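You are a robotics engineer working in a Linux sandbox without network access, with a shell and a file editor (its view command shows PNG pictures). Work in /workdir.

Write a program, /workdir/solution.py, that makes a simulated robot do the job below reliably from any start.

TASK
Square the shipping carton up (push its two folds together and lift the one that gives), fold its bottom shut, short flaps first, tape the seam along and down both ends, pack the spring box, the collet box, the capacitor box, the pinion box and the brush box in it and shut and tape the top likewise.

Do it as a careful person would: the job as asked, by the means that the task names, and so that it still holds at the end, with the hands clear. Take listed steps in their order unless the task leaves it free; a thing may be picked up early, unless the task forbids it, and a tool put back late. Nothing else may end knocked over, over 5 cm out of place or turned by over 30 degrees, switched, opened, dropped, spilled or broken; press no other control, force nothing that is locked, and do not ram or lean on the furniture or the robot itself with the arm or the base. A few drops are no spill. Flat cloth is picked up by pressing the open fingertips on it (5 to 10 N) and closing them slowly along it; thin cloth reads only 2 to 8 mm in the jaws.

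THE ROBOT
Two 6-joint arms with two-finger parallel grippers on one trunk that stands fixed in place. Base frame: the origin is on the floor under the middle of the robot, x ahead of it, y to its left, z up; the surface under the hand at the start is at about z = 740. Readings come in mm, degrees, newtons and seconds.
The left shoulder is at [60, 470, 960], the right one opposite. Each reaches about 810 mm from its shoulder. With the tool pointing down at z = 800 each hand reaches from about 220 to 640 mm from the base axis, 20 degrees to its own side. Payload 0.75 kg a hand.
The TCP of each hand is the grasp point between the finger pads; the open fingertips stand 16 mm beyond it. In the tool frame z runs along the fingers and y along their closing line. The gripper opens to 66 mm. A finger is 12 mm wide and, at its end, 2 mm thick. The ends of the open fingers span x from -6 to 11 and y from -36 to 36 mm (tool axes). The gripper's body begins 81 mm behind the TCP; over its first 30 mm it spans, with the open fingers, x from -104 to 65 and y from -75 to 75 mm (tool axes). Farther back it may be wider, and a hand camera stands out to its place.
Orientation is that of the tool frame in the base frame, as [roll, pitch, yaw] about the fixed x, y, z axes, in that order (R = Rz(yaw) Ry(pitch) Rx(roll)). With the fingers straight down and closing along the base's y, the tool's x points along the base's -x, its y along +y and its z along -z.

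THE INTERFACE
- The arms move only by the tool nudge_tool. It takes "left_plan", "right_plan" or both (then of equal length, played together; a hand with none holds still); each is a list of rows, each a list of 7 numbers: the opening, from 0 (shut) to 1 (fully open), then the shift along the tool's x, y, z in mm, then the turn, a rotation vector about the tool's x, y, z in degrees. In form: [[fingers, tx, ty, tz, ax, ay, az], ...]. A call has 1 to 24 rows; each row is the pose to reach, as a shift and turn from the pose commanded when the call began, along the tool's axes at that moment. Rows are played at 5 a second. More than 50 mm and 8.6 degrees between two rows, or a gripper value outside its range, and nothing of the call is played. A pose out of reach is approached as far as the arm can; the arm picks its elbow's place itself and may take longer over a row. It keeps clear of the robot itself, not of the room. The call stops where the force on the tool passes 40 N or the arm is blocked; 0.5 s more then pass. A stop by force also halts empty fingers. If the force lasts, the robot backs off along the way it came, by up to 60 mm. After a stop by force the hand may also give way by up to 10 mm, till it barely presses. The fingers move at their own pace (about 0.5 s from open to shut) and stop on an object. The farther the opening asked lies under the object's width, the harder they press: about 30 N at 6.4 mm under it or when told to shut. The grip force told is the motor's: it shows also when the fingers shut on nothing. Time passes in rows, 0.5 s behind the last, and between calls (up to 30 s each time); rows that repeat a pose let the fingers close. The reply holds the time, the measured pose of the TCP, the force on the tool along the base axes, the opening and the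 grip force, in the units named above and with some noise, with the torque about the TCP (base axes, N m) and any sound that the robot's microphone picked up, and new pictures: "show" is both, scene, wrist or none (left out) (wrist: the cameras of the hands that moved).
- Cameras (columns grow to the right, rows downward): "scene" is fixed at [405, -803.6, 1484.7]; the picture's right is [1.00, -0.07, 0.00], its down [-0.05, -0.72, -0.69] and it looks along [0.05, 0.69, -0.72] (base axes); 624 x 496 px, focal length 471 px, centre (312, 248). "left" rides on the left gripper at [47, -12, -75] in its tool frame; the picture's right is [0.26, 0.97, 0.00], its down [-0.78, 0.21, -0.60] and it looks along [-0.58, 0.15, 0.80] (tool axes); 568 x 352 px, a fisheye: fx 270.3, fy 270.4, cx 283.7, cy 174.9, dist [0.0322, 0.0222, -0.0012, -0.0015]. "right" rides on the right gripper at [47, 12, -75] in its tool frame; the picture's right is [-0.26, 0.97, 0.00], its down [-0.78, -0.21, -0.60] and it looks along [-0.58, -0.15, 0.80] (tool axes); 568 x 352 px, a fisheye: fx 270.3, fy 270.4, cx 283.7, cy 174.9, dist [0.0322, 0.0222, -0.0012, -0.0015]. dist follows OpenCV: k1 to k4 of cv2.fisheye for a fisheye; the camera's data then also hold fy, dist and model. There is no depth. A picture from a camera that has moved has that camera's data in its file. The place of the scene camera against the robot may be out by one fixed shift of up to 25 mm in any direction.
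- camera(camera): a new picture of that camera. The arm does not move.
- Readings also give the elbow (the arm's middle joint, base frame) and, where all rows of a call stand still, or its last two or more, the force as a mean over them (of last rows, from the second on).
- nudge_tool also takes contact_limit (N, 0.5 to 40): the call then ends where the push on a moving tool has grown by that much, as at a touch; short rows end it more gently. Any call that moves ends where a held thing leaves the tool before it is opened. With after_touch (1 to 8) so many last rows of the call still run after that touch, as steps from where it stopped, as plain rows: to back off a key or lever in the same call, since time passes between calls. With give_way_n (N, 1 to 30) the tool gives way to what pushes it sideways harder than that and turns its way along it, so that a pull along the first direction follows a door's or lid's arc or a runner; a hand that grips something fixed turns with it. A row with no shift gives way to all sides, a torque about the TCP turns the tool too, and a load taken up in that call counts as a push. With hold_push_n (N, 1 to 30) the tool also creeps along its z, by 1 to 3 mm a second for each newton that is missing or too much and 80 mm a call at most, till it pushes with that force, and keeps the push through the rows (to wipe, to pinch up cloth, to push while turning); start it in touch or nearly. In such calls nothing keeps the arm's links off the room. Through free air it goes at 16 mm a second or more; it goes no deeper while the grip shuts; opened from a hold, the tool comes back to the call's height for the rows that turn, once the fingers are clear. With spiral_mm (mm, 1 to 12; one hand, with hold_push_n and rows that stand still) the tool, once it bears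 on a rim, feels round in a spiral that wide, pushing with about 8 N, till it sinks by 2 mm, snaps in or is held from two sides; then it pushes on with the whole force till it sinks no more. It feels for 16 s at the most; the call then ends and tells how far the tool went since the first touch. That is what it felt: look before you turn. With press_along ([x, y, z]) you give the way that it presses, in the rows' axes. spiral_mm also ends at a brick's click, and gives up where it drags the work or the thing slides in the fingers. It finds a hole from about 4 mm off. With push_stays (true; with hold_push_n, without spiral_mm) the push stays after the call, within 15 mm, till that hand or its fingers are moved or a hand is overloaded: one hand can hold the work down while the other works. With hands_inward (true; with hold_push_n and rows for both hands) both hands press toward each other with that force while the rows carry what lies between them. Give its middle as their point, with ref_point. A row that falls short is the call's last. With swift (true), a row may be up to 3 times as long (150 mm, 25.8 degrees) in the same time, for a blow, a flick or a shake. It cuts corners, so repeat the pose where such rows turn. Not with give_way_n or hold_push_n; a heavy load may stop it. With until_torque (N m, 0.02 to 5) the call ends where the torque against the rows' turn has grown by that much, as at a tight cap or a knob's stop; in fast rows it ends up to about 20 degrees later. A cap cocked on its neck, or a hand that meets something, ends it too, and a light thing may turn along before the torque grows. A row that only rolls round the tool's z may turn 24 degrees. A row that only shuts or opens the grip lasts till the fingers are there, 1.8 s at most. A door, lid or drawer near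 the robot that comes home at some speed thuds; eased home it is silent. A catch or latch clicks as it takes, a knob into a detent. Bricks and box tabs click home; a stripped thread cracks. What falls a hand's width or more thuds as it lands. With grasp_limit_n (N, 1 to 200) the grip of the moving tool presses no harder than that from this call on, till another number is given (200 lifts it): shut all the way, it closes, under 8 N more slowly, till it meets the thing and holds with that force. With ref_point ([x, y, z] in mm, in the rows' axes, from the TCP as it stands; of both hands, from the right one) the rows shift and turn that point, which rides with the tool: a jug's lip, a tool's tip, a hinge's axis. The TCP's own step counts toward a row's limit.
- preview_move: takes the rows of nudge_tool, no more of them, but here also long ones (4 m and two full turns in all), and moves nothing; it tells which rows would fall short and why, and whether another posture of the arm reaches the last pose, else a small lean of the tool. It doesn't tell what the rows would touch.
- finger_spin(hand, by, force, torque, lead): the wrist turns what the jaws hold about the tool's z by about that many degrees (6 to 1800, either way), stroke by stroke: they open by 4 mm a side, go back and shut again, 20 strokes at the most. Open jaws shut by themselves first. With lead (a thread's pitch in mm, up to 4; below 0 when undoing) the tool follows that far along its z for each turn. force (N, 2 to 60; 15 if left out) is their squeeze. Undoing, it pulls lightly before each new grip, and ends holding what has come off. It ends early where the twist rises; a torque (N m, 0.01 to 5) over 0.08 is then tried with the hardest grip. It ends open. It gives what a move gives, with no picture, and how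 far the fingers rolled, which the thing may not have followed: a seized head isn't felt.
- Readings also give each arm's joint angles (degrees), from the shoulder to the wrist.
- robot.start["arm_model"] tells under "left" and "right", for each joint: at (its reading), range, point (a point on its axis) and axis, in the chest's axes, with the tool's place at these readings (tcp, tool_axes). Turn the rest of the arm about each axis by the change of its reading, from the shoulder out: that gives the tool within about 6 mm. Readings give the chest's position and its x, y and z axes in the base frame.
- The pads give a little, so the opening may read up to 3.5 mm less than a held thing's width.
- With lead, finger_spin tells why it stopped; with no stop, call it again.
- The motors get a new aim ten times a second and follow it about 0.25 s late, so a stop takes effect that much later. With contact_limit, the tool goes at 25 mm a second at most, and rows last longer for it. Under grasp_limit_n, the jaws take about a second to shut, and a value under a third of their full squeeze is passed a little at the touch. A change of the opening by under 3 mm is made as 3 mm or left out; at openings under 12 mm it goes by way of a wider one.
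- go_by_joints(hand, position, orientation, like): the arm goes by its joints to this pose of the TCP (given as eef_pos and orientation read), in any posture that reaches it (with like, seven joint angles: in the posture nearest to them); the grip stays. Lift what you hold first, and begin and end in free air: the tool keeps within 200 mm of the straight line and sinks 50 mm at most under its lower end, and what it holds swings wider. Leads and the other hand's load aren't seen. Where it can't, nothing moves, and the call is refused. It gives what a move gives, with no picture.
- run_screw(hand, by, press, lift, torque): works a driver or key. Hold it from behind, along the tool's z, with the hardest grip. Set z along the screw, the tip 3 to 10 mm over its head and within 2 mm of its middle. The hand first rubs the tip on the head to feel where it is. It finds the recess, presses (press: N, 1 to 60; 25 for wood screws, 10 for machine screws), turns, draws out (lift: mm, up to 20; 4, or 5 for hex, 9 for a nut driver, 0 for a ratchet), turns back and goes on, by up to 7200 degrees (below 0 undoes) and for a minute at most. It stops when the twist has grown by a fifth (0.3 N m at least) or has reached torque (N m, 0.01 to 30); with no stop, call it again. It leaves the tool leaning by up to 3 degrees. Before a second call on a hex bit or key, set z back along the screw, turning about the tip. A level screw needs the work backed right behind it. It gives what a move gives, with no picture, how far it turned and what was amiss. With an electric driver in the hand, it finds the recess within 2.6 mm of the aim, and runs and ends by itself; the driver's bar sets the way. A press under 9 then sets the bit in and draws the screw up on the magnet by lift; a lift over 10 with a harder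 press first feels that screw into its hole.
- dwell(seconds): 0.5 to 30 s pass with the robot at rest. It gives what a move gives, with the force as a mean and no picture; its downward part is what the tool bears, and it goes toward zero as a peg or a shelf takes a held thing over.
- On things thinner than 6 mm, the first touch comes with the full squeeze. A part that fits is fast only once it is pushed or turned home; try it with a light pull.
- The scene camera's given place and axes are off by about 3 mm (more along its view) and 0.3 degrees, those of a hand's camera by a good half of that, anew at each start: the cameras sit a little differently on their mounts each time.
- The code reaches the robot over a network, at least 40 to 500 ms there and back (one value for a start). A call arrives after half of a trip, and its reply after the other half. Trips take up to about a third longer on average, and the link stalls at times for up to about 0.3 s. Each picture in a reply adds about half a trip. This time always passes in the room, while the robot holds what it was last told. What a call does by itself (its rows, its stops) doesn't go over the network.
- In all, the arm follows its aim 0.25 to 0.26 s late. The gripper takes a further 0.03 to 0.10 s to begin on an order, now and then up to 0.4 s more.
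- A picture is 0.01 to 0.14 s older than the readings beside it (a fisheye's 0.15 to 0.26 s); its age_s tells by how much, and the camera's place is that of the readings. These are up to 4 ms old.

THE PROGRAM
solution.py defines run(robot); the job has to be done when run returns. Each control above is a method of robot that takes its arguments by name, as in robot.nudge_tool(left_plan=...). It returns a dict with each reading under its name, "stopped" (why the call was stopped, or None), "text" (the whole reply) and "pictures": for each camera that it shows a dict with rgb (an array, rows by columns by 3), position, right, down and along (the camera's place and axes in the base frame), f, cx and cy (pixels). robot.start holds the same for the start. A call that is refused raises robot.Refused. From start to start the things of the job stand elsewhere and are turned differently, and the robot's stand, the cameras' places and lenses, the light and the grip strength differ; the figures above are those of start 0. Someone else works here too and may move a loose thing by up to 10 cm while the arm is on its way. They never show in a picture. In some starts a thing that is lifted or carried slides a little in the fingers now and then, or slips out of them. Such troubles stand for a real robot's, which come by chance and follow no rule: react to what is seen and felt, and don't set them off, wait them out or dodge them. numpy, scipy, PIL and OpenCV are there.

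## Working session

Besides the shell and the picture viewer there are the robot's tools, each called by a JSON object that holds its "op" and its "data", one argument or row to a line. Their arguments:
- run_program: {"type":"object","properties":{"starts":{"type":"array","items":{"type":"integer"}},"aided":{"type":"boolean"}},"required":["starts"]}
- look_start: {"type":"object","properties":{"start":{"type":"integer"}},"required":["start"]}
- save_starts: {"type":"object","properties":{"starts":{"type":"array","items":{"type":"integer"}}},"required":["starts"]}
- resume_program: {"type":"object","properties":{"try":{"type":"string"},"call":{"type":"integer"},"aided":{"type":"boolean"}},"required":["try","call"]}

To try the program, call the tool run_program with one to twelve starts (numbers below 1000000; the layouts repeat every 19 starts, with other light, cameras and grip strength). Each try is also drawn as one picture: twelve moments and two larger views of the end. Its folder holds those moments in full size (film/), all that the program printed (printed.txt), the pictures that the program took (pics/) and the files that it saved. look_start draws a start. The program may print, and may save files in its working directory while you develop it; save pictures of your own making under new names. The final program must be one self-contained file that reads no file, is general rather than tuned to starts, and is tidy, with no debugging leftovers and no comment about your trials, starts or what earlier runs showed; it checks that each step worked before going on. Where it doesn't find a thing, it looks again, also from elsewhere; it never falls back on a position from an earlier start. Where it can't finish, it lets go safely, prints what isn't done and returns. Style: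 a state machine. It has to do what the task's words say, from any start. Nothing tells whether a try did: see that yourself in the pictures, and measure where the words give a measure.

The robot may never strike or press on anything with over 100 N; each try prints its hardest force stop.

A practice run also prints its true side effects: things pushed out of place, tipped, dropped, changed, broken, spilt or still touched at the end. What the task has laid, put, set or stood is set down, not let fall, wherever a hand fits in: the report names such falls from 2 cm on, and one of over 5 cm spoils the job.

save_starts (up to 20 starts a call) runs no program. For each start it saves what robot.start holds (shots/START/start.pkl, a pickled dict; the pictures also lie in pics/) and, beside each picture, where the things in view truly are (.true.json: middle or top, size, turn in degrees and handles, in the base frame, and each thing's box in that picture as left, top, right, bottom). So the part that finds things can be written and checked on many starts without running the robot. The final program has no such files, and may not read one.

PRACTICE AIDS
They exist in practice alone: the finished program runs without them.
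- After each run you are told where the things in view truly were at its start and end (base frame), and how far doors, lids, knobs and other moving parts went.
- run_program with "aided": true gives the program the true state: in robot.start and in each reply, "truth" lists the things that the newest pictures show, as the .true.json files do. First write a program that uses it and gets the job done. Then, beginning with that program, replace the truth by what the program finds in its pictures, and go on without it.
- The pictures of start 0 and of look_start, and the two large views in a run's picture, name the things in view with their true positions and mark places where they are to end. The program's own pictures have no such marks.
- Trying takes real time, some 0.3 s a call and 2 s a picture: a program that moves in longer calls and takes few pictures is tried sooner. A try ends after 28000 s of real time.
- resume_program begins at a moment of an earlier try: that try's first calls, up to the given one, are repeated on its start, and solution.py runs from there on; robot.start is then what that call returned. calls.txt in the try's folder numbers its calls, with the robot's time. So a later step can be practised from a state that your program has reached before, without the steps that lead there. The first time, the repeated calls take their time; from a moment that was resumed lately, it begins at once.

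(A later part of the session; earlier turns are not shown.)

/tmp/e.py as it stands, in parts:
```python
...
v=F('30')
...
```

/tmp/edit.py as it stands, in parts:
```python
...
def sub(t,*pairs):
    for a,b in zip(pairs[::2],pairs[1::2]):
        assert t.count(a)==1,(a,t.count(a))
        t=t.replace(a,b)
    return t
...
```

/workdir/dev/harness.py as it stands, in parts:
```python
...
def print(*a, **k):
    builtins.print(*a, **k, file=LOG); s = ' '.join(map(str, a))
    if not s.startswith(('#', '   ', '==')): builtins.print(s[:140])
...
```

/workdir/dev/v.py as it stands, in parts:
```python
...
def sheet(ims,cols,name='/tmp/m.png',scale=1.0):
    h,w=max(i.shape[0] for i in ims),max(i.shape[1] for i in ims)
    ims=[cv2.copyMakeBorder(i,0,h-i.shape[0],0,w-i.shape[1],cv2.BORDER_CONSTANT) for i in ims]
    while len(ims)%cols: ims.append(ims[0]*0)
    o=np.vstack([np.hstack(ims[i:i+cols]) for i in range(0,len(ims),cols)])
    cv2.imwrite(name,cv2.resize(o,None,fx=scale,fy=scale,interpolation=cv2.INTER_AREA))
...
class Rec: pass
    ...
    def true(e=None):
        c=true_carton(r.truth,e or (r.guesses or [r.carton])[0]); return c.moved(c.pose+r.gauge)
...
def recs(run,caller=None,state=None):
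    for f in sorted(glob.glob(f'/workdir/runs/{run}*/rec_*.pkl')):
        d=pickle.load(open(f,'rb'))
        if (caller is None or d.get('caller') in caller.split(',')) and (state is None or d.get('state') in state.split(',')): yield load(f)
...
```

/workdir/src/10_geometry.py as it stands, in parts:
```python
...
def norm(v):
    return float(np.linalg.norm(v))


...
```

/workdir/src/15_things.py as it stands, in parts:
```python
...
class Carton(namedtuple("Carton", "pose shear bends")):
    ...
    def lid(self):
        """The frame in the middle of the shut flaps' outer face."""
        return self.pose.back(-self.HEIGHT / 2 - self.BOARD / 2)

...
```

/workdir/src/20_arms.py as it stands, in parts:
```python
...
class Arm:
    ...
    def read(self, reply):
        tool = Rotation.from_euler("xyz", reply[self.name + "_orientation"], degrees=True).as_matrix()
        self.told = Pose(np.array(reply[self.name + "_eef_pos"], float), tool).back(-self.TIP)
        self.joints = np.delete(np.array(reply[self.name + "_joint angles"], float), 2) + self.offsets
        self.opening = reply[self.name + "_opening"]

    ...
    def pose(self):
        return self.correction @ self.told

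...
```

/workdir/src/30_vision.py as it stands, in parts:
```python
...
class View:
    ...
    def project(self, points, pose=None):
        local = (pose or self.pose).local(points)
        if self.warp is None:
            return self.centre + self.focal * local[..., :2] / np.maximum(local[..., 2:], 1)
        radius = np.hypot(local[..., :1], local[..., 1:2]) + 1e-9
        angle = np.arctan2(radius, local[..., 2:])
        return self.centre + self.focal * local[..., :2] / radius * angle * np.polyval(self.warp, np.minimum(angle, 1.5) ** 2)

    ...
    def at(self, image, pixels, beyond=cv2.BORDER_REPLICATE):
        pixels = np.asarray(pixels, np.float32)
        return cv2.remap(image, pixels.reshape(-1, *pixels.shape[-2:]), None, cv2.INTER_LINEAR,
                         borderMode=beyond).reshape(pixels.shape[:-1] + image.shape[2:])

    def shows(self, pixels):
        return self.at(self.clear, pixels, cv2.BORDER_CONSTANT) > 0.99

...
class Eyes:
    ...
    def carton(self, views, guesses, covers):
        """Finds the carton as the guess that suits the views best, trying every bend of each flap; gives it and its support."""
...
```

View /workdir/runs/096_start6/film.png

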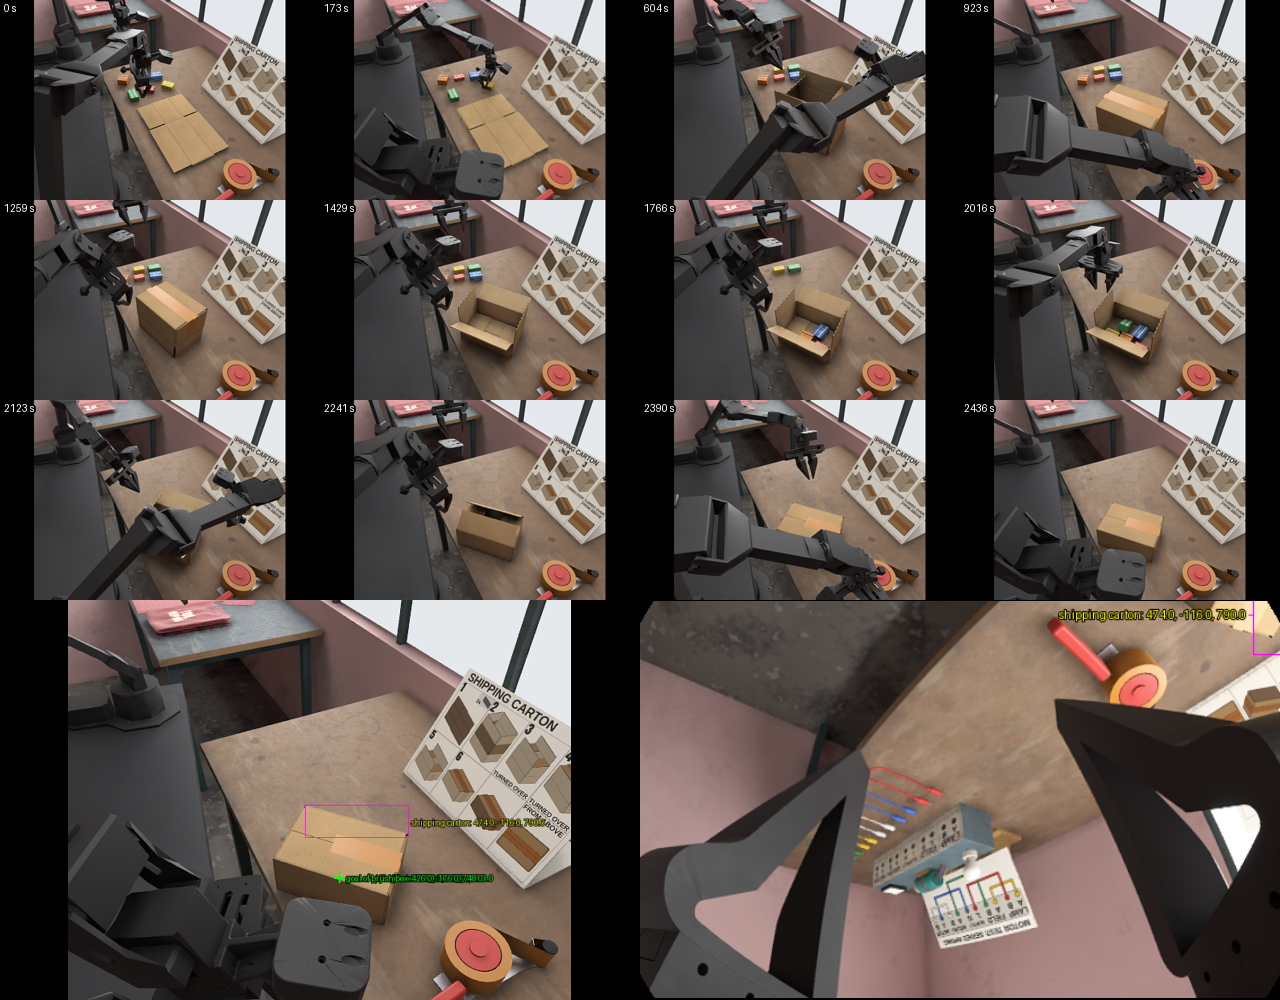

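```bash
cd /workdir; cat > dev/part.py <<'E'
"""part.py RUN state,state [width] : the log sections of these states"""
import sys,glob,re
for d in sorted(glob.glob(f'/workdir/runs/{sys.argv[1]}*')):
    print('#####',d.split('/')[-1]); on=False
    for l in open(d+'/log.txt'):
        if l.startswith('=='): on=l.split()[-1] in sys.argv[2].split(',')
        if on:
            if len(sys.argv)>3 and sys.argv[3]=='c': l=re.sub(r'C\[[^\]]*\] y\S+ t\S+ w\S+ b\S+','',l)
            print(re.sub(r'  +',' ',l.rstrip())[:170])
E
python dev/part.py 096_start9 take_gun,tape,put_gun,check_tape c;  python dev/part.py 096_start8 take_gun,tape,put_gun,check_tape c; python dev/part.py 096_start10 take_gun,tape,put_gun,check_tape c
```

```text
##### 096_start9
== #261 t=672 r=486 take_gun
 refine gun 0.90 d[-1 -2 0] y-0
#268 gripped l[-2 1 1]o66 r[ 1 -1 1]o22
== #269 t=695 r=498 tape
 held_gun 0.78 hold[-53. -19. -8.] s29 roller error [ 5.6 10. -2.4]
 locate 0.96 d[ 3 -2 0] y0 w-3 b1/2/-2/-0
#284 held l[-10 -2 4]o66 r[ 0 1 -2]o22 roller[159 21 74] lean9 hold[-49 -17 -5] s30
#289 pressed l[-10 -2 4]o66 r[ 1 -3 0]o23 roller[127 0 -43] lean10 hold[-50 -18 -5] s31 rip
#290 rolled l[-10 -2 4]o66 r[ 0 -4 2]o23 roller[125 -1 -13] lean10 hold[-50 -17 -5] s30 rip
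#291 overrun l[-10 -3 4]o66 r[-20 30 2]o22 roller[62 11 11] lean2 hold[-51 -17 -5] s30 rip
#297 pressed l[-10 -3 4]o66 r[-1 0 0]o22 roller[97 1 11] lean10 hold[-51 -17 -5] s30 rip
#298 rolled l[-10 -3 4]o66 r[-1 -1 0]o22 roller[63 -1 11] lean9 hold[-51 -17 -5] s30 rip
#299 rolled l[-10 -3 4]o66 r[-2 0 0]o22 roller[28 -1 11] lean9 hold[-50 -16 -4] s31 rip
#300 rolled l[-10 -3 4]o66 r[-1 0 0]o22 roller[-4 -1 11] lean9 hold[-50 -17 -4] s30 rip
#301 overrun l[-10 -3 4]o66 r[-2 0 0]o22 roller[-3 0 11] lean10 hold[-51 -16 -5] s30
#303 aside l[0 1 5]o0 r[-1 0 2]o22 roller[-2 -1 33] lean10 hold[-50 -16 -4] s30
#307 pressed l[0 1 4]o0 r[ 0 -2 0]o22 roller[13 -3 11] lean9 hold[-51 -17 -4] s30 rip
#308 rolled l[0 1 4]o0 r[-1 -1 0]o22 roller[-29 -2 11] lean9 hold[-50 -16 -4] s30 rip
#309 rolled l[0 1 4]o0 r[-4 -2 0]o22 roller[-69 -7 11] lean9 hold[-50 -16 -4] s31 rip
#310 rolled l[0 1 5]o0 r[-3 0 0]o22 roller[-107 -4 11] lean9 hold[-50 -15 -4] s30 rip
#311 overrun l[0 1 5]o0 r[ -5 1 -10]o22 roller[-129 -12 1] lean9 hold[-50 -16 -4] s31
#320 pressed l[1 2 5]o0 r[ 1 -2 4]o23 roller[-126 7 -25] lean47 hold[-52 -15 -5] s29 rip
#321 rolled l[1 2 5]o0 r[-2 -1 4]o23 roller[-123 9 -49] lean48 hold[-52 -16 -5] s29 rip
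#322 overrun l[1 2 5]o0 r[-1 -2 4]o23 roller[-124 8 -58] lean47 hold[-52 -15 -5] s30
#330 corner l[1 2 5]o0 r[-1 1 -1]o23 roller[-124 13 -5] lean47 hold[-52 -16 -4] s29 rip rip
#331 cut l[1 2 5]o0 r[ 1 1 -4]o22 roller[-207 23 48] lean23 hold[-52 -15 -3] s29 snap
== #334 t=837 r=614 put_gun
#340 down r[ 4 -4 6]o22 roller[ 361 -76 -149] lean85 hold[-54 -17 -7] s69
 locate gun 0.92 d[-1 -2 0] y-0
 carton 0.95 d[ 4 -1 0] y1 w-1 b0/-0/0/-0
== #351 t=880 r=643 check_tape
 tape_is_whole True
== #826 t=1987 r=1364 take_gun
 refine gun 0.91 d[-1 -2 0] y-1
#833 gripped l[-2 2 1]o66 r[1 0 0]o22
== #834 t=2011 r=1378 tape
 held_gun 0.80 hold[-51. -18. -9.] s29 roller error [ 4.3 9.9 -3.3]
 locate 0.96 d[ 0 -1 0] y0 w-1 b-1/2/-4/-0
#845 held l[-9 0 4]o65 r[-1 1 2]o22 roller[156 16 78] lean8 hold[-49 -17 -7] s31
#850 pressed l[-9 -1 4]o65 r[ 0 -1 -2]o23 roller[127 -2 -47] lean11 hold[-50 -18 -7] s31 rip
#851 rolled l[-9 -1 4]o65 r[ 0 -3 -3]o23 roller[126 -4 -20] lean10 hold[-50 -18 -7] s31 rip
#852 overrun l[-9 -1 4]o65 r[-21 27 4]o22 roller[62 9 13] lean2 hold[-50 -17 -6] s30 rip
#858 pressed l[-9 -1 4]o65 r[-2 -1 -2]o22 roller[93 -4 11] lean9 hold[-50 -17 -6] s31 rip
#859 rolled l[-9 -1 4]o65 r[-3 -1 0]o22 roller[60 -1 11] lean9 hold[-50 -17 -6] s30 rip
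#860 rolled l[-9 -1 4]o65 r[-2 -1 0]o22 roller[25 1 11] lean9 hold[-50 -16 -6] s30 rip
#861 rolled l[-9 -1 4]o65 r[-2 -1 0]o22 roller[-8 -1 11] lean9 hold[-50 -16 -6] s31 rip
#862 overrun l[-9 -1 4]o65 r[-2 -1 0]o22 roller[-8 -1 11] lean9 hold[-50 -16 -6] s31
#864 aside l[-1 3 3]o0 r[-2 0 4]o22 roller[-7 0 35] lean9 hold[-50 -16 -6] s30
#868 pressed l[-1 3 3]o0 r[ 0 1 -2]o22 roller[ 7 0 11] lean9 hold[-50 -16 -6] s31 rip
#869 rolled l[-1 3 3]o0 r[-1 1 0]o22 roller[-33 1 11] lean9 hold[-50 -17 -6] s31 rip
#870 rolled l[-1 3 3]o0 r[-2 0 0]o22 roller[-71 -2 11] lean9 hold[-50 -16 -5] s31 rip
#871 rolled l[0 2 4]o0 r[-5 5 -6]o22 roller[-117 -3 5] lean9 hold[-50 -16 -6] s30 rip
#872 overrun l[0 2 4]o0 r[ -5 1 -10]o22 roller[-137 -6 2] lean8 hold[-50 -15 -6] s30
#880 pressed l[0 2 4]o0 r[-3 0 0]o22 roller[-125 2 -27] lean48 hold[-53 -15 -6] s29 rip
#881 rolled l[0 2 3]o0 r[-3 -1 -1]o22 roller[-125 2 -54] lean47 hold[-52 -15 -7] s29 rip, snap, rip
#882 overrun l[0 2 3]o0 r[-3 -1 -1]o22 roller[-125 2 -62] lean47 hold[-52 -16 -7] s29 rip
#888 corner l[1 2 3]o0 r[0 1 2]o23 roller[-126 4 -4] lean46 hold[-52 -16 -7] s30 snap, rip rip
#889 cut l[1 2 3]o0 r[ 1 2 -2]o22 roller[-209 10 49] lean22 hold[-52 -15 -5] s29 snap
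== #892 t=2134 r=1493 put_gun
#898 down r[ 5 -4 6]o22 roller[380 -61 -77] lean82 hold[-54 -17 -9] s68
 locate gun 0.92 d[-1 -2 0] y-0
 carton 0.93 d[ 4 -1 0] y0 w-1 b0/-0/0/0
== #909 t=2178 r=1525 check_tape
 tape_is_whole True
The carton is packed, shut and taped.
end r=1539 cpu=77
##### 096_start8
== #215 t=609 r=452 take_gun
 refine gun 0.59 d[-1 0 0] y1
take_gun: the tape gun is not where it was
== #231 t=654 r=482 take_gun
 refine gun 0.59 d[-1 0 0] y1
#239 gripped l[-1 -1 1]o66 r[1 1 1]o22
== #240 t=680 r=496 tape
 held_gun 0.75 hold[-47. -18. -11.] s32 roller error [ 0.6 -8. -0.6]
 locate 0.88 d[0 0 0] y-0 w2 b1/1/-3/0
#255 held l[-10 -4 4]o66 r[0 3 0]o22 roller[152 17 80] lean9 hold[-44 -16 -10] s33
#261 pressed l[-10 -4 5]o66 r[ 1 -2 0]o23 roller[126 6 -44] lean16 hold[-46 -17 -9] s32 rip
#262 rolled l[-10 -4 5]o66 r[ 0 -3 2]o23 roller[125 4 -14] lean16 hold[-46 -17 -10] s32 rip
#263 overrun l[-10 -4 5]o66 r[-23 30 5]o22 roller[58 18 11] lean7 hold[-46 -16 -9] s32 rip
#268 pressed l[-10 -4 5]o66 r[-2 -1 -2]o22 roller[110 3 11] lean15 hold[-46 -16 -10] s32 rip
#269 rolled l[-10 -4 4]o66 r[-2 -1 0]o22 roller[76 5 11] lean15 hold[-46 -17 -10] s32 rip
#270 rolled l[-10 -4 4]o66 r[-2 0 0]o22 roller[43 5 11] lean15 hold[-46 -17 -9] s32 rip
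#271 rolled l[-10 -4 4]o66 r[-2 -1 0]o22 roller[11 5 11] lean15 hold[-46 -17 -10] s32 rip
#272 overrun l[-10 -4 4]o66 r[-2 -1 0]o22 roller[12 6 11] lean15 hold[-46 -17 -10] s32
#274 aside l[1 2 6]o0 r[-2 1 4]o22 roller[10 5 34] lean15 hold[-46 -17 -10] s31
#280 pressed l[1 1 6]o0 r[ 1 -2 -2]o22 roller[30 3 11] lean15 hold[-46 -17 -10] s32 rip
#281 rolled l[1 1 6]o0 r[ 0 -1 0]o22 roller[-10 3 11] lean15 hold[-46 -17 -10] s32 rip
#282 rolled l[2 1 6]o0 r[ 1 -1 0]o22 roller[-47 7 11] lean15 hold[-46 -17 -10] s32 rip
#283 rolled l[2 1 6]o0 r[ 2 -1 0]o22 roller[-86 6 11] lean15 hold[-46 -17 -10] s32 rip
#284 overrun l[1 1 6]o0 r[ 2 -1 0]o22 roller[-103 6 11] lean16 hold[-46 -17 -10] s32 rip
#293 pressed l[2 1 6]o0 r[ 23 -17 6]o22 roller[-3 1 11] lean60 hold[-46 -19 -9] s32 rip rip
#294 rolled l[2 1 6]o0 r[ 22 -18 17]o22 roller[45 4 11] lean66 hold[-46 -20 -9] s32 snap, rip, rip
#295 overrun l[2 1 6]o0 r[ 22 -18 16]o23 roller[52 5 12] lean69 hold[-46 -20 -8] s32
#306 corner l[2 1 6]o0 r[ 15 -17 -10]o22 roller[167 -9 19] lean61 hold[-48 -19 -8] s31 rip rip rip rip snap, rip snap
#307 cut l[2 1 6]o0 r[ 0 5 -14]o22 roller[59 5 50] lean33 hold[-47 -18 -9] s31
== #310 t=848 r=634 put_gun
#316 down r[ 5 -2 7]o22 roller[ 482 -126 -149] lean85 hold[-52 -16 -8] s68
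 locate gun 0.62 d[-1 -1 0] y0
 carton 0.92 d[3 2 0] y-0 w1 b-7/-16/-1/-14
== #327 t=894 r=666 take_gun
 refine gun 0.59 d[ 0 -1 0] y0
#335 gripped l[ 0 -2 3]o66 r[2 1 1]o22
== #336 t=921 r=679 tape
 held_gun 0.74 hold[-46. -18. -10.] s33 roller error [ 1.4 -10.2 -4.3]
 locate 0.81 d[ 1 -1 0] y-0 w2 b-8/-6/-1/-23
#347 held l[-7 -1 5]o66 r[0 3 3]o22 roller[150 19 86] lean9 hold[-42 -16 -10] s34
#354 pressed l[-8 -1 4]o66 r[ 2 -3 -1]o23 roller[126 7 -44] lean16 hold[-44 -17 -9] s34 rip
#355 rolled l[-8 -1 4]o66 r[ 0 -3 5]o23 roller[126 8 -10] lean17 hold[-44 -17 -10] s34 rip
#356 overrun l[-8 -1 4]o66 r[-22 30 4]o22 roller[58 20 11] lean8 hold[-45 -16 -10] s33 rip
#363 pressed l[-8 -1 4]o66 r[ 1 -6 -2]o22 roller[121 4 4] lean17 hold[-45 -17 -9] s33
#364 rolled l[-8 -1 4]o66 r[ 12 -19 -8]o23 roller[124 0 -1] lean23 hold[-46 -18 -9] s33 rip
#365 rolled l[-8 -1 4]o66 r[-3 1 5]o23 roller[63 12 11] lean21 hold[-46 -17 -9] s34 rip, rip
#366 rolled l[-8 -1 4]o66 r[-1 -3 5]o22 roller[34 10 11] lean21 hold[-46 -17 -9] s33 rip
#367 overrun l[-8 -1 4]o66 r[-1 -3 5]o22 roller[34 11 11] lean21 hold[-46 -17 -9] s33
#369 aside l[-2 3 6]o0 r[-3 2 3]o22 roller[12 10 25] lean16 hold[-46 -17 -9] s32
#375 pressed l[-2 3 6]o0 r[ 1 -2 -1]o22 roller[31 9 11] lean16 hold[-46 -17 -9] s32
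#376 rolled l[-1 3 6]o0 r[-1 -2 0]o22 roller[-8 8 11] lean16 hold[-46 -17 -9] s32 rip
#377 rolled l[-2 3 6]o0 r[ 0 -1 0]o22 roller[-49 11 11] lean16 hold[-46 -17 -9] s32 rip
#378 rolled l[-2 3 6]o0 r[ 1 -1 0]o22 roller[-86 11 11] lean16 hold[-46 -18 -9] s32 rip
#379 overrun l[-2 3 6]o0 r[ 1 -1 0]o22 roller[-107 13 11] lean15 hold[-46 -18 -9] s31 rip
#386 pressed l[-1 2 6]o0 r[-3 0 11]o22 roller[-118 15 5] lean56 hold[-46 -19 -8] s32
#387 rolled l[0 2 6]o0 r[-4 4 24]o22 roller[-118 15 5] lean61 hold[-45 -20 -8] s34
#394 pressed l[1 2 6]o0 r[ 26 -24 4]o22 roller[54 -9 14] lean61 hold[-46 -19 -8] s34 snap
#395 rolled l[1 2 6]o0 r[ 25 -23 18]o22 roller[103 -6 12] lean65 hold[-46 -19 -8] s34 rip
#396 overrun l[1 2 6]o0 r[ 32 -32 12]o22 roller[119 -12 6] lean68 hold[-45 -20 -8] s33
#407 corner l[1 3 6]o0 r[ 13 -19 -8]o22 roller[213 -11 24] lean62 hold[-46 -19 -8] s32 rip rip rip rip snap
#408 cut l[1 3 6]o0 r[ 0 4 -10]o22 roller[105 5 54] lean33 hold[-46 -18 -9] s32
== #411 t=1098 r=828 put_gun
#417 down r[ 5 -1 7]o22 roller[ 464 -145 -148] lean86 hold[-51 -16 -8] s68
 locate gun 0.63 d[0 0 0] y1
 carton 0.95 d[3 3 0] y-0 w1 b-6/-11/-3/-13
== #428 t=1143 r=861 take_gun
 refine gun 0.59 d[0 0 0] y0
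#436 gripped l[ 0 -3 2]o66 r[1 1 1]o22
== #437 t=1169 r=875 tape
 held_gun 0.73 hold[-45. -18. -12.] s33 roller error [ 1.3 -5. -0. ]
 locate 0.90 d[ 0 -1 0] y-0 w2 b-6/-7/1/-5
#448 held l[-8 -1 4]o66 r[0 3 4]o22 roller[154 28 85] lean10 hold[-43 -15 -10] s34
#456 pressed l[-8 -1 4]o66 r[ 1 -3 -3]o23 roller[127 11 -48] lean15 hold[-45 -17 -9] s34 rip
#457 rolled l[-8 -1 4]o66 r[ 1 -3 0]o23 roller[127 11 -17] lean16 hold[-45 -17 -9] s34 rip
#458 overrun l[-8 -1 4]o66 r[-20 30 5]o22 roller[64 27 11] lean8 hold[-45 -16 -9] s34 rip
#464 pressed l[-8 -2 4]o66 r[-3 0 -2]o22 roller[106 12 11] lean14 hold[-45 -16 -9] s33
#465 rolled l[-8 -2 4]o66 r[-3 0 0]o22 roller[75 13 11] lean15 hold[-45 -16 -10] s33 rip
#466 rolled l[-8 -2 4]o66 r[-2 -1 0]o22 roller[42 12 11] lean14 hold[-45 -16 -9] s34 rip
#467 rolled l[-8 -2 4]o66 r[-3 -1 0]o22 roller[10 13 11] lean15 hold[-45 -17 -9] s33 rip
#468 overrun l[-8 -2 4]o66 r[-3 -1 0]o22 roller[10 13 11] lean15 hold[-45 -17 -9] s33
#470 aside l[-2 0 6]o0 r[-3 1 3]o22 roller[ 6 8 34] lean14 hold[-45 -17 -10] s33
#474 pressed l[-1 1 6]o0 r[ 1 -1 -1]o22 roller[26 10 11] lean14 hold[-45 -16 -10] s33 rip
#475 rolled l[0 0 6]o0 r[0 0 0]o22 roller[-13 9 11] lean15 hold[-45 -17 -10] s34 rip
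#476 rolled l[0 1 6]o0 r[-1 -2 0]o22 roller[-52 8 11] lean14 hold[-45 -17 -10] s33 rip
#477 rolled l[0 1 6]o0 r[0 0 0]o22 roller[-90 9 11] lean15 hold[-45 -16 -10] s33 rip
#478 overrun l[0 1 6]o0 r[-6 5 -7]o22 roller[-120 8 3] lean14 hold[-46 -17 -9] s33 rip
#486 pressed l[1 1 6]o0 r[-5 1 11]o22 roller[-118 14 5] lean56 hold[-45 -19 -8] s33 rip
#487 rolled l[1 1 6]o0 r[-9 7 26]o22 roller[-118 14 4] lean59 hold[-45 -20 -8] s36
#494 pressed l[1 1 6]o0 r[ 7 -8 -1]o23 roller[-126 17 -12] lean53 hold[-45 -19 -8] s34 rip
#495 rolled l[1 1 6]o0 r[ 5 -8 0]o23 roller[-125 20 -37] lean53 hold[-46 -19 -7] s33 rip
#496 overrun l[1 1 6]o0 r[ 6 -9 0]o23 roller[-126 19 -46] lean52 hold[-45 -19 -8] s34
#503 corner l[1 1 6]o0 r[ 24 -19 6]o23 roller[-92 11 20] lean53 hold[-46 -19 -8] s34
#504 cut l[1 1 6]o0 r[ 1 -1 0]o22 roller[-202 44 57] lean27 hold[-46 -18 -9] s33 snap
== #507 t=1331 r=1008 put_gun
#514 down r[ 5 -3 7]o22 roller[ 327 -269 -147] lean87 hold[-51 -17 -8] s68
 locate gun 0.61 d[-1 -1 0] y0
 carton 0.95 d[4 0 0] y0 w-0 b0/-0/0/-0
== #525 t=1378 r=1043 check_tape
 tape_is_whole True
##### 096_start10
== #184 t=562 r=424 take_gun
 refine gun 0.90 d[-4 0 0] y-1
#192 gripped l[-2 3 1]o66 r[ 1 1 -1]o22
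== #193 t=590 r=442 tape
 held_gun 0.63 hold[-47. -18. -7.] s39 roller error [ 5.7 7.2 -0.7]
 locate 0.93 d[ 2 -2 0] y0 w-1 b1/2/-2/1
#208 held l[-9 -2 7]o66 r[0 0 4]o22 roller[159 -14 89] lean8 hold[-42 -19 -11] s38
#213 pressed l[-9 -2 7]o66 r[ 0 -1 -1]o23 roller[127 -1 -42] lean10 hold[-43 -20 -11] s38 rip
#214 rolled l[-9 -2 7]o66 r[-1 -1 -2]o24 roller[126 -3 -17] lean11 hold[-44 -20 -11] s38 rip
#215 overrun l[-9 -2 7]o66 r[-18 29 1]o22 roller[59 2 12] lean1 hold[-44 -19 -12] s39 rip
#221 pressed l[-9 -2 7]o66 r[-2 -1 0]o22 roller[99 -9 11] lean9 hold[-44 -20 -12] s39
#222 rolled l[-9 -2 7]o66 r[-1 0 0]o22 roller[65 -6 11] lean9 hold[-43 -20 -12] s39 rip
#223 rolled l[-9 -2 7]o66 r[-2 -2 -1]o22 roller[32 -9 11] lean9 hold[-43 -20 -13] s39 rip
#224 rolled l[-9 -2 7]o66 r[-3 -2 -1]o22 roller[ -3 -12 11] lean8 hold[-43 -21 -14] s39 rip, rip
#225 overrun l[-9 -2 7]o66 r[-3 -1 -1]o22 roller[ -3 -12 11] lean8 hold[-43 -21 -14] s39
#227 aside l[1 2 8]o0 r[-2 2 1]o22 roller[-1 -9 33] lean9 hold[-43 -21 -14] s39
#232 pressed l[1 2 8]o0 r[-1 -1 0]o22 roller[16 -9 11] lean9 hold[-43 -20 -13] s39 rip
#233 rolled l[1 2 8]o0 r[-1 0 0]o22 roller[-25 -10 11] lean8 hold[-44 -21 -13] s39 rip
#234 rolled l[1 2 8]o0 r[-1 1 -1]o22 roller[-65 -10 11] lean8 hold[-43 -21 -14] s39 rip
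#235 rolled l[1 2 8]o0 r[-1 0 -1]o22 roller[-101 -12 11] lean8 hold[-43 -21 -15] s39 rip
#236 overrun l[1 2 8]o0 r[ -5 2 -11]o22 roller[-127 -17 2] lean7 hold[-42 -22 -15] s39
#244 pressed l[1 1 8]o0 r[-2 0 5]o24 roller[-125 -11 -22] lean44 hold[-46 -23 -16] s40 rip rip
#245 rolled l[1 1 8]o0 r[-2 0 1]o24 roller[-125 -12 -51] lean44 hold[-46 -23 -17] s40 rip
#246 overrun l[1 1 8]o0 r[-2 -1 4]o24 roller[-127 -13 -58] lean44 hold[-46 -22 -16] s40
#251 corner l[1 1 8]o0 r[ 4 -6 9]o24 roller[-120 -12 5] lean44 hold[-47 -23 -17] s41 rip, snap rip, rip
#252 cut l[1 1 8]o0 r[ 1 -1 1]o24 roller[-212 -8 55] lean19 hold[-44 -23 -18] s41 snap
== #255 t=744 r=574 put_gun
#261 down r[ 7 -4 11]o22 roller[ 530 23 -143] lean81 hold[-57 -15 -14] s66
 locate gun 0.92 d[-3 1 0] y-1
 carton 0.93 d[ 3 -2 0] y-0 w-1 b0/-0/0/-0
== #272 t=789 r=606 check_tape
 tape_is_whole True
```

```bash
cd /workdir; cat > /tmp/a.py <<'E'
exec(open('/workdir/dev/v.py').read())
ims=[]
def rectify(v,carton,s=2):
    e=114; u=np.arange(-e-97,e+97,1/s); w=np.arange(-45,45,1/s)
    U,W=np.meshgrid(u,w)
    P=np.stack([np.clip(U,-e,e),W,-np.maximum(np.abs(U)-e,0)],-1)
    N=np.where((np.abs(U)>e)[...,None],np.sign(U)[...,None]*X,Z)@carton.lid.R.T
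    P=carton.lid.at(P); px=v.project(P)
    im=v.at(np.ascontiguousarray(v.rgb[:,:,::-1]),px)
    d=v.pose.p-P; ok=((d*N).sum(-1)/np.linalg.norm(d,axis=-1)>0.1)&v.shows(px)
    im[~ok]=im[~ok]//4
    for t in (-164,-114,114,164): im[:8,int((t+e+97)*s)]=(255,0,0)
    return im
for r in recs('096','check_tape'):
    print(r.name); c=r.true(r.carton)
    ims+=[rectify(v,c,1.4) for v in r.views]
sheet(ims,3)
E
python /tmp/a.py
```

```text
096_start10:277
096_start6:476
096_start6:953
096_start8:531
096_start9:357
096_start9:914
```

View /tmp/m.png

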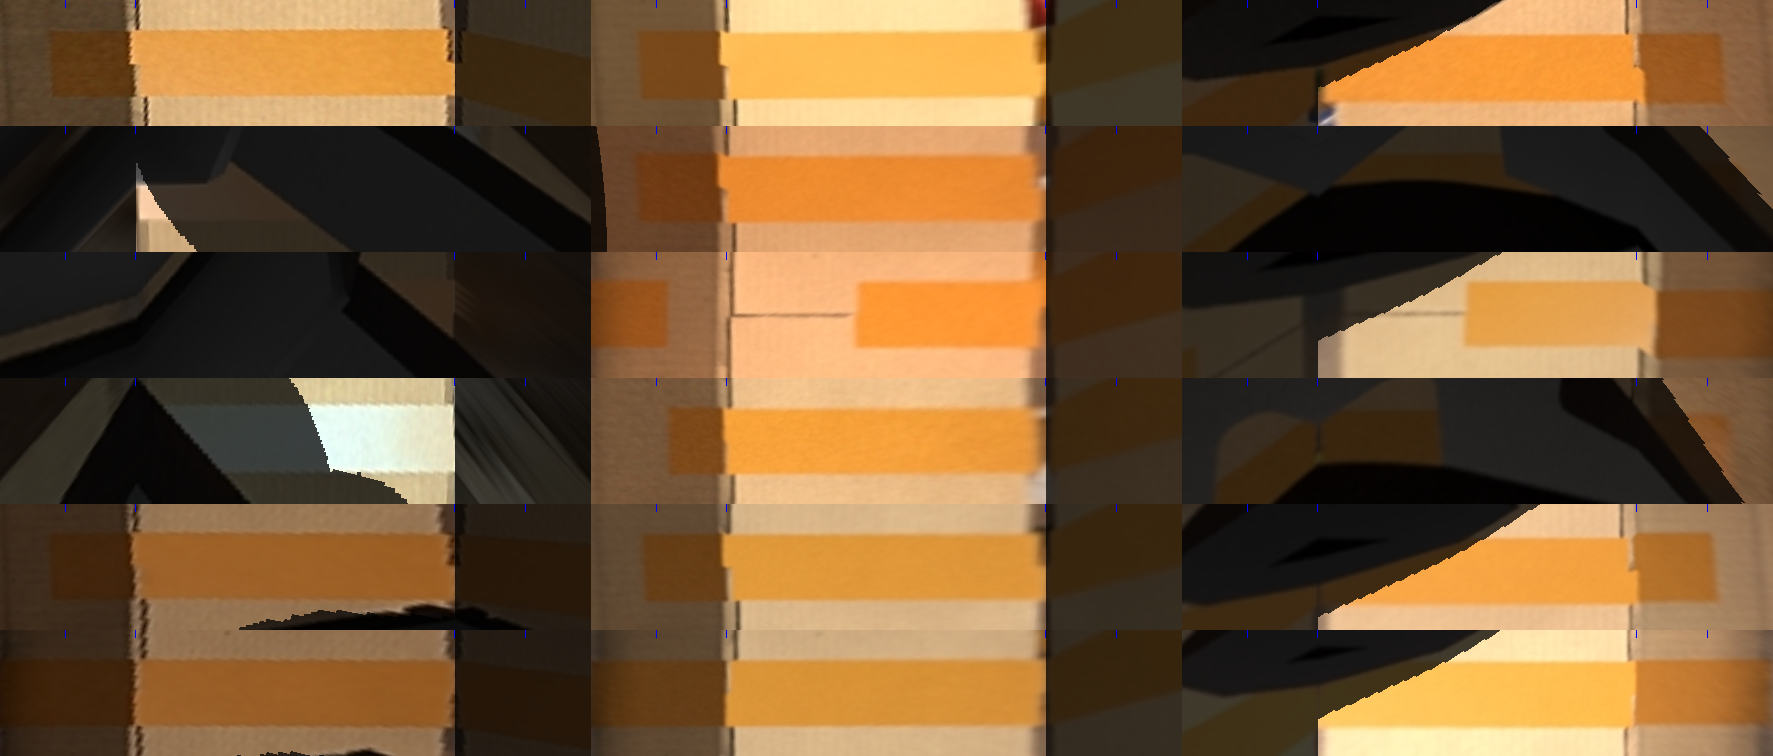

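```bash
cd /workdir; python dev/part.py 096_start1/ survey,slide,open_up | head -60; for s in 8 9 10; do python dev/part.py 096_start$s/ open_up,slide; done
```

```text
##### calls.txt
##### calls.txt
##### calls.txt
##### calls.txtTraceback (most recent call last):
  File "/workdir/dev/part.py", line 5, in <module>
    for l in open(d+'/log.txt'):
             ~~~~^^^^^^^^^^^^^^
NotADirectoryError: [Errno 20] Not a directory: '/workdir/runs/096_start1/calls.txt/log.txt'
Traceback (most recent call last):
  File "/workdir/dev/part.py", line 5, in <module>
    for l in open(d+'/log.txt'):
             ~~~~^^^^^^^^^^^^^^
NotADirectoryError: [Errno 20] Not a directory: '/workdir/runs/096_start8/calls.txt/log.txt'
Traceback (most recent call last):
  File "/workdir/dev/part.py", line 5, in <module>
    for l in open(d+'/log.txt'):
             ~~~~^^^^^^^^^^^^^^
NotADirectoryError: [Errno 20] Not a directory: '/workdir/runs/096_start9/calls.txt/log.txt'
Traceback (most recent call last):
  File "/workdir/dev/part.py", line 5, in <module>
    for l in open(d+'/log.txt'):
             ~~~~^^^^^^^^^^^^^^
NotADirectoryError: [Errno 20] Not a directory: '/workdir/runs/096_start10/calls.txt/log.txt'
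```

View /workdir/runs/096_start1/film.png

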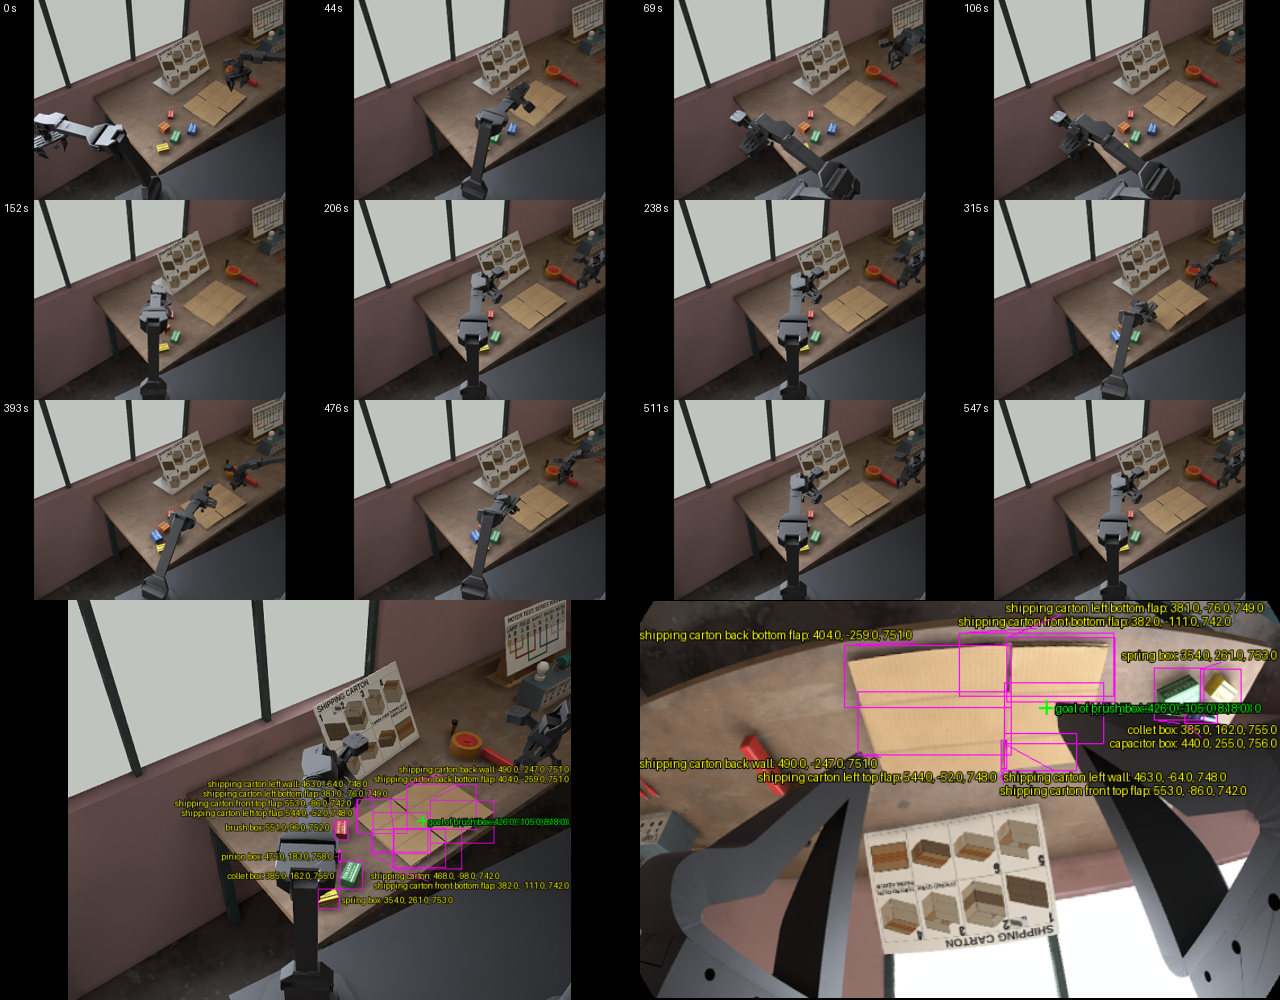

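```bash
cd /workdir; sed -i "s#glob.glob(f'/workdir/runs/{sys.argv\[1\]}\*')#glob.glob(f'/workdir/runs/{sys.argv[1]}'+'*'*(sys.argv[1][-1]!='/'))#" dev/part.py; python dev/part.py 096_start1/ survey,slide,open_up | head -60; for s in 8 9 10; do python dev/part.py 096_start$s/ open_up; done
```

```text
##### 
== #0 t=0 r=0 survey
 locate car 0.97 at [ 517. -221. 747.] ?
 locate car 0.97 at [ 515. -220. 747.] ?
 calibrate gauge [-6. 1.9 0.2] [ 0.4 -0.2 -0.2 0.5 0.6 3.5] [ 0.7 5. -1.8] [-0.8 0.7 -0.6 3.8 1.3 -0.2] [-1.5 -3.7 -0.5]
== #65 t=175 r=115 slide
 locate 0.97 d[-1 0 0] y-1 w0 b0/0/0/0 C[ 514 -221 747] y-74 t0 w2 b0/0/0/0
#72 [(10, -1)] r[-5 -1 -2]o66 C[ 514 -221 747] y-74 t0 w2 b0/0/0/0
#73 dragged r[-5 2 -2]o66 C[ 497 -196 747] y-78 t0 w2 b0/0/0/0
 carton 0.99 d[-2 -1 0] y-1 w0 b0/0/0/0 C[ 497 -196 747] y-78 t0 w2 b0/0/0/0
== #79 t=205 r=137 slide
 locate 0.96 d[1 0 0] y-1 w0 b0/0/0/0 C[ 497 -196 747] y-78 t0 w2 b0/0/0/0
#86 [(28, -1), (10, -1)] l[-2 2 1]o0 r[-4 -2 -1]o0
#87 dragged l[1 2 1]o0 r[-2 0 -1]o0 C[ 477 -186 747] y-80 t0 w2 b0/0/0/0
 carton 0.99 d[-1 -1 0] y-1 w0 b0/0/0/-0 C[ 476 -185 747] y-80 t0 w2 b0/0/0/0
== #93 t=237 r=160 open_up
 locate 0.96 d[1 1 0] y-1 w0 b0/0/0/-0 C[ 476 -185 746] y-80 t0 w2 b0/0/0/0
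#100 ('down', 408) l[-2 1 0]o4 r[-3 -2 -4]o14 C[ 476 -185 746] y-80 t0 w2 b0/0/0/0
#101 ('touch', -3) l[-8 -6 0]o3 r[-1 -2 1]o13 C[ 475 -188 746] y-79 t0 w2 b0/0/0/0
#102 ('touch', -3) l[0 0 0]o3 r[0 0 0]o13
!! STOP 103 stopped in row 10 (right hand): the arm was blocked (hand on something outside); the commanded pose is now the measured one
open_up: stopped in row 10 (right hand): the arm was blocked (hand on something outside); the commanded pose is now the measured one
 carton 0.98 d[0 0 0] y-0 w-0 b3/7/3/2 C[ 479 -191 746] y-80 t0 w2 b-0/0/0/-0
== #114 t=284 r=191 open_up
 locate 0.97 d[1 2 0] y-0 w-0 b3/7/3/2 C[ 479 -191 746] y-80 t0 w2 b-0/0/0/-0
#122 ('down', 409) l[-3 4 0]o4 r[-2 -2 -4]o12 C[ 479 -191 746] y-80 t0 w2 b-0/0/0/-0
#123 ('touch', -5) l[ 1 -1 0]o3 r[-1 4 0]o11 C[ 478 -187 746] y-80 t0 w2 b-0/0/0/-0
#124 ('touch', -6) l[ 0 -1 0]o2 r[0 0 0]o10 C[ 478 -187 746] y-80 t0 w2 b-0/0/0/0
!! STOP 125 stopped in row 11 (right hand): the arm was blocked (hand on something outside); the commanded pose is now the measured one
open_up: stopped in row 11 (right hand): the arm was blocked (hand on something outside); the commanded pose is now the measured one
 carton 0.99 d[0 0 0] y-0 w-0 b2/7/3/1 C[ 487 -190 746] y-81 t0 w2 b0/0/-0/0
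== #135 t=332 r=225 open_up
 locate 0.97 d[1 1 0] y-0 w-0 b2/7/3/1 C[ 487 -190 746] y-81 t0 w2 b0/0/-0/0
#143 ('down', 409) l[0 2 0]o3 r[-2 -2 -3]o13 C[ 487 -190 746] y-81 t0 w2 b0/0/-0/0
#144 ('touch', -5) l[1 0 1]o2 r[-2 4 0]o13 C[ 486 -187 746] y-81 t0 w2 b0/0/-0/1
#145 ('touch', -6) l[0 0 0]o2 r[0 0 0]o12
!! STOP 146 stopped in row 11 (right hand): the arm was blocked (hand on something outside); the commanded pose is now the measured one
open_up: stopped in row 11 (right hand): the arm was blocked (hand on something outside); the commanded pose is now the measured one
 carton 0.99 d[0 0 0] y-0 w-0 b1/6/3/1 C[ 496 -194 746] y-81 t0 w2 b1/-0/-0/1
== #157 t=380 r=259 slide
 locate 0.96 d[1 1 0] y-1 w-0 b0/6/3/1 C[ 496 -194 747] y-81 t0 w2 b2/-0/-0/1
#164 [(28, -1), (10, -1)] l[-1 1 2]o0 r[-2 -2 -1]o0 C[ 497 -196 747] y-81 t0 w2 b2/-0/-0/1
#165 dragged l[2 2 2]o0 r[-1 -1 -1]o0 C[ 474 -187 747] y-82 t0 w2 b2/-0/-0/1
 carton 0.99 d[0 0 0] y-0 w-0 b0/6/3/1 C[ 472 -186 747] y-82 t0 w2 b2/-0/-0/1
== #171 t=412 r=282 open_up
 locate 0.97 d[1 1 0] y-0 w-0 b1/6/3/1 C[ 472 -186 746] y-82 t0 w2 b1/-0/-0/1
#181 ('down', 410) l[-4 3 0]o4 r[-1 -3 -4]o10 C[ 472 -186 746] y-82 t0 w2 b1/-0/-0/1
#182 ('touch', 6) l[-5 -5 0]o4 r[ 2 -11 0]o11 C[ 472 -187 746] y-82 t0 w2 b1/6/-0/1
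#183 ('touch', -5) l[-11 -11 0]o3 r[-1 3 0]o10 C[ 472 -195 746] y-79 t0 w2 b1/-0/-0/1
!! STOP 184 stopped in row 11 (right hand): the arm was blocked (hand on something outside); the commanded pose is now the measured one
open_up: stopped in row 11 (right hand): the arm was blocked (hand on something outside); the commanded pose is now the measured one
 carton 0.99 d[-1 0 0] y-1 w-0 b1/5/2/1 C[ 480 -197 746] y-79 t0 w2 b1/-0/-0/1
== #195 t=462 r=317 open_up
 locate 0.97 d[1 1 0] y-0 w-0 b1/5/2/1 C[ 479 -197 746] y-79 t0 w2 b1/-0/-0/1
#203 ('down', 410) l[-4 2 0]o3 r[-1 -3 -3]o14 C[ 480 -197 746] y-79 t0 w2 b1/-0/-0/1
#204 ('touch', -4) l[-11 -8 1]o3 r[ 0 -2 0]o14 C[ 480 -200 747] y-78 t0 w2 b1/-0/-0/1
#205 ('touch', -5) l[1 0 0]o2 r[0 1 0]o13
!! STOP 206 stopped in row 11 (right hand): the arm was blocked (hand on something outside); the commanded pose is now the measured one
open_up: stopped in row 11 (right hand): the arm was blocked (hand on something outside); the commanded pose is now the measured one
 carton 0.99 d[-1 1 0] y-1 w-0 b1/5/3/1 C[ 501 -224 746] y-83 t0 w2 b0/-0/-1/1
##### 
== #77 t=197 r=137 open_up
 locate 0.96 d[0 0 0] y-0 w0 b0/-0/0/-0 C[ 481 -149 747] y-86 t0 w2 b-0/0/0/0
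#86 ('down', 407) l[-1 1 0]o3 r[-5 -1 -2]o14 C[ 481 -148 747] y-86 t0 w2 b-0/0/0/0
#87 ('touch', 6) l[-3 -5 0]o3 r[ 1 -11 1]o15 C[ 480 -154 747] y-85 t0 w2 b-0/0/0/0
#88 ('touch', -2) l[-1 -3 0]o2 r[-2 5 0]o13 C[ 480 -156 747] y-85 t0 w2 b-0/0/0/0
#89 ('pushed', -7) l[1 0 0]o0 r[ 1 -9 2]o12 C[ 480 -154 761] y-85 t0 w13 b-0/0/0/0
#90 ('45', -53) l[ 1 1 -1]o0 r[ 4 -6 6]o24 C[ 489 -128 803] y-88 t0 w51 b-0/0/0/0
#91 95 l[2 2 0]o2 r[ 11 -28 -9]o22 C[ 492 -119 826] y-88 t1 w122 b-0/0/0/0
#93 let go l[2 1 0]o3 r[-3 0 -2]o24 C[ 481 -180 820] y-87 t1 w82 b-0/0/0/0
 carton 0.97 d[1 2 0] y-0 w-1 b-0/-1/2/-3 C[ 479 -188 817] y-86 t0 w77 b-0/0/0/0
##### 
== #96 t=224 r=152 open_up
 locate 0.97 d[0 0 0] y-0 w0 b-0/0/0/0 C[ 458 -111 747] y-93 t0 w2 b0/0/0/0
#106 ('down', 411) l[-1 4 -2]o3 r[ 1 -3 -1]o14
#107 ('touch', -7) l[-3 -5 0]o3 r[0 2 0]o14 C[ 458 -112 747] y-93 t0 w2 b0/0/0/0
#108 ('touch', -8) l[0 0 0]o2 r[0 0 0]o13 C[ 457 -112 747] y-93 t0 w2 b0/0/0/0
#109 ('pushed', -14) l[0 0 0]o1 r[ 5 -7 4]o12 C[ 460 -109 763] y-92 t0 w14 b0/0/0/0
#110 ('45', -59) l[ 1 2 -1]o1 r[ 6 -5 5]o24 C[462 -84 803] y-92 t0 w52 b0/0/0/0
#111 95 l[4 5 0]o2 r[ 12 -26 -10]o22 C[470 -72 825] y-90 t3 w122 b0/0/0/0
#113 let go l[5 5 0]o3 r[-1 0 0]o24 C[446 -93 816] y-89 t0 w75 b0/0/0/0
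 carton 0.96 d[2 1 0] y0 w0 b0/0/-0/-2 C[446 -93 816] y-89 t0 w75 b0/0/0/0
##### 
== #45 t=124 r=82 open_up
 locate 0.97 d[ 0 -1 0] y-1 w0 b0/0/0/0 C[ 479 -188 746] y-86 t0 w2 b-0/0/0/0
#53 ('down', 410) l[-1 3 1]o2 r[-4 -2 -2]o14 C[ 479 -188 746] y-86 t0 w2 b-0/0/0/0
#54 ('touch', -9) l[0 0 0]o1 r[-2 8 0]o14 C[ 479 -184 747] y-86 t0 w2 b-0/0/0/0
#55 ('touch', -9) l[0 0 0]o1 r[-1 1 0]o13 C[ 478 -184 747] y-87 t0 w2 b-0/0/0/0
#56 ('pushed', -16) l[ 0 1 -1]o0 r[ 1 -2 6]o11 C[ 479 -179 763] y-86 t0 w15 b-0/0/0/0
#57 ('45', -61) l[ 0 1 -1]o0 r[ 1 -2 6]o23 C[ 477 -157 802] y-87 t0 w51 b-0/0/0/0
#58 95 l[1 1 0]o1 r[ 8 -26 -6]o22 C[ 479 -148 827] y-86 t1 w120 b-0/0/0/0
#60 let go l[1 1 0]o2 r[0 0 1]o24 C[ 475 -147 817] y-87 t0 w76 b-0/0/-0/0
 carton 0.91 d[ 1 -1 0] y-0 w1 b1/-2/1/0 C[ 475 -147 817] y-87 t0 w76 b-0/0/-0/0
```

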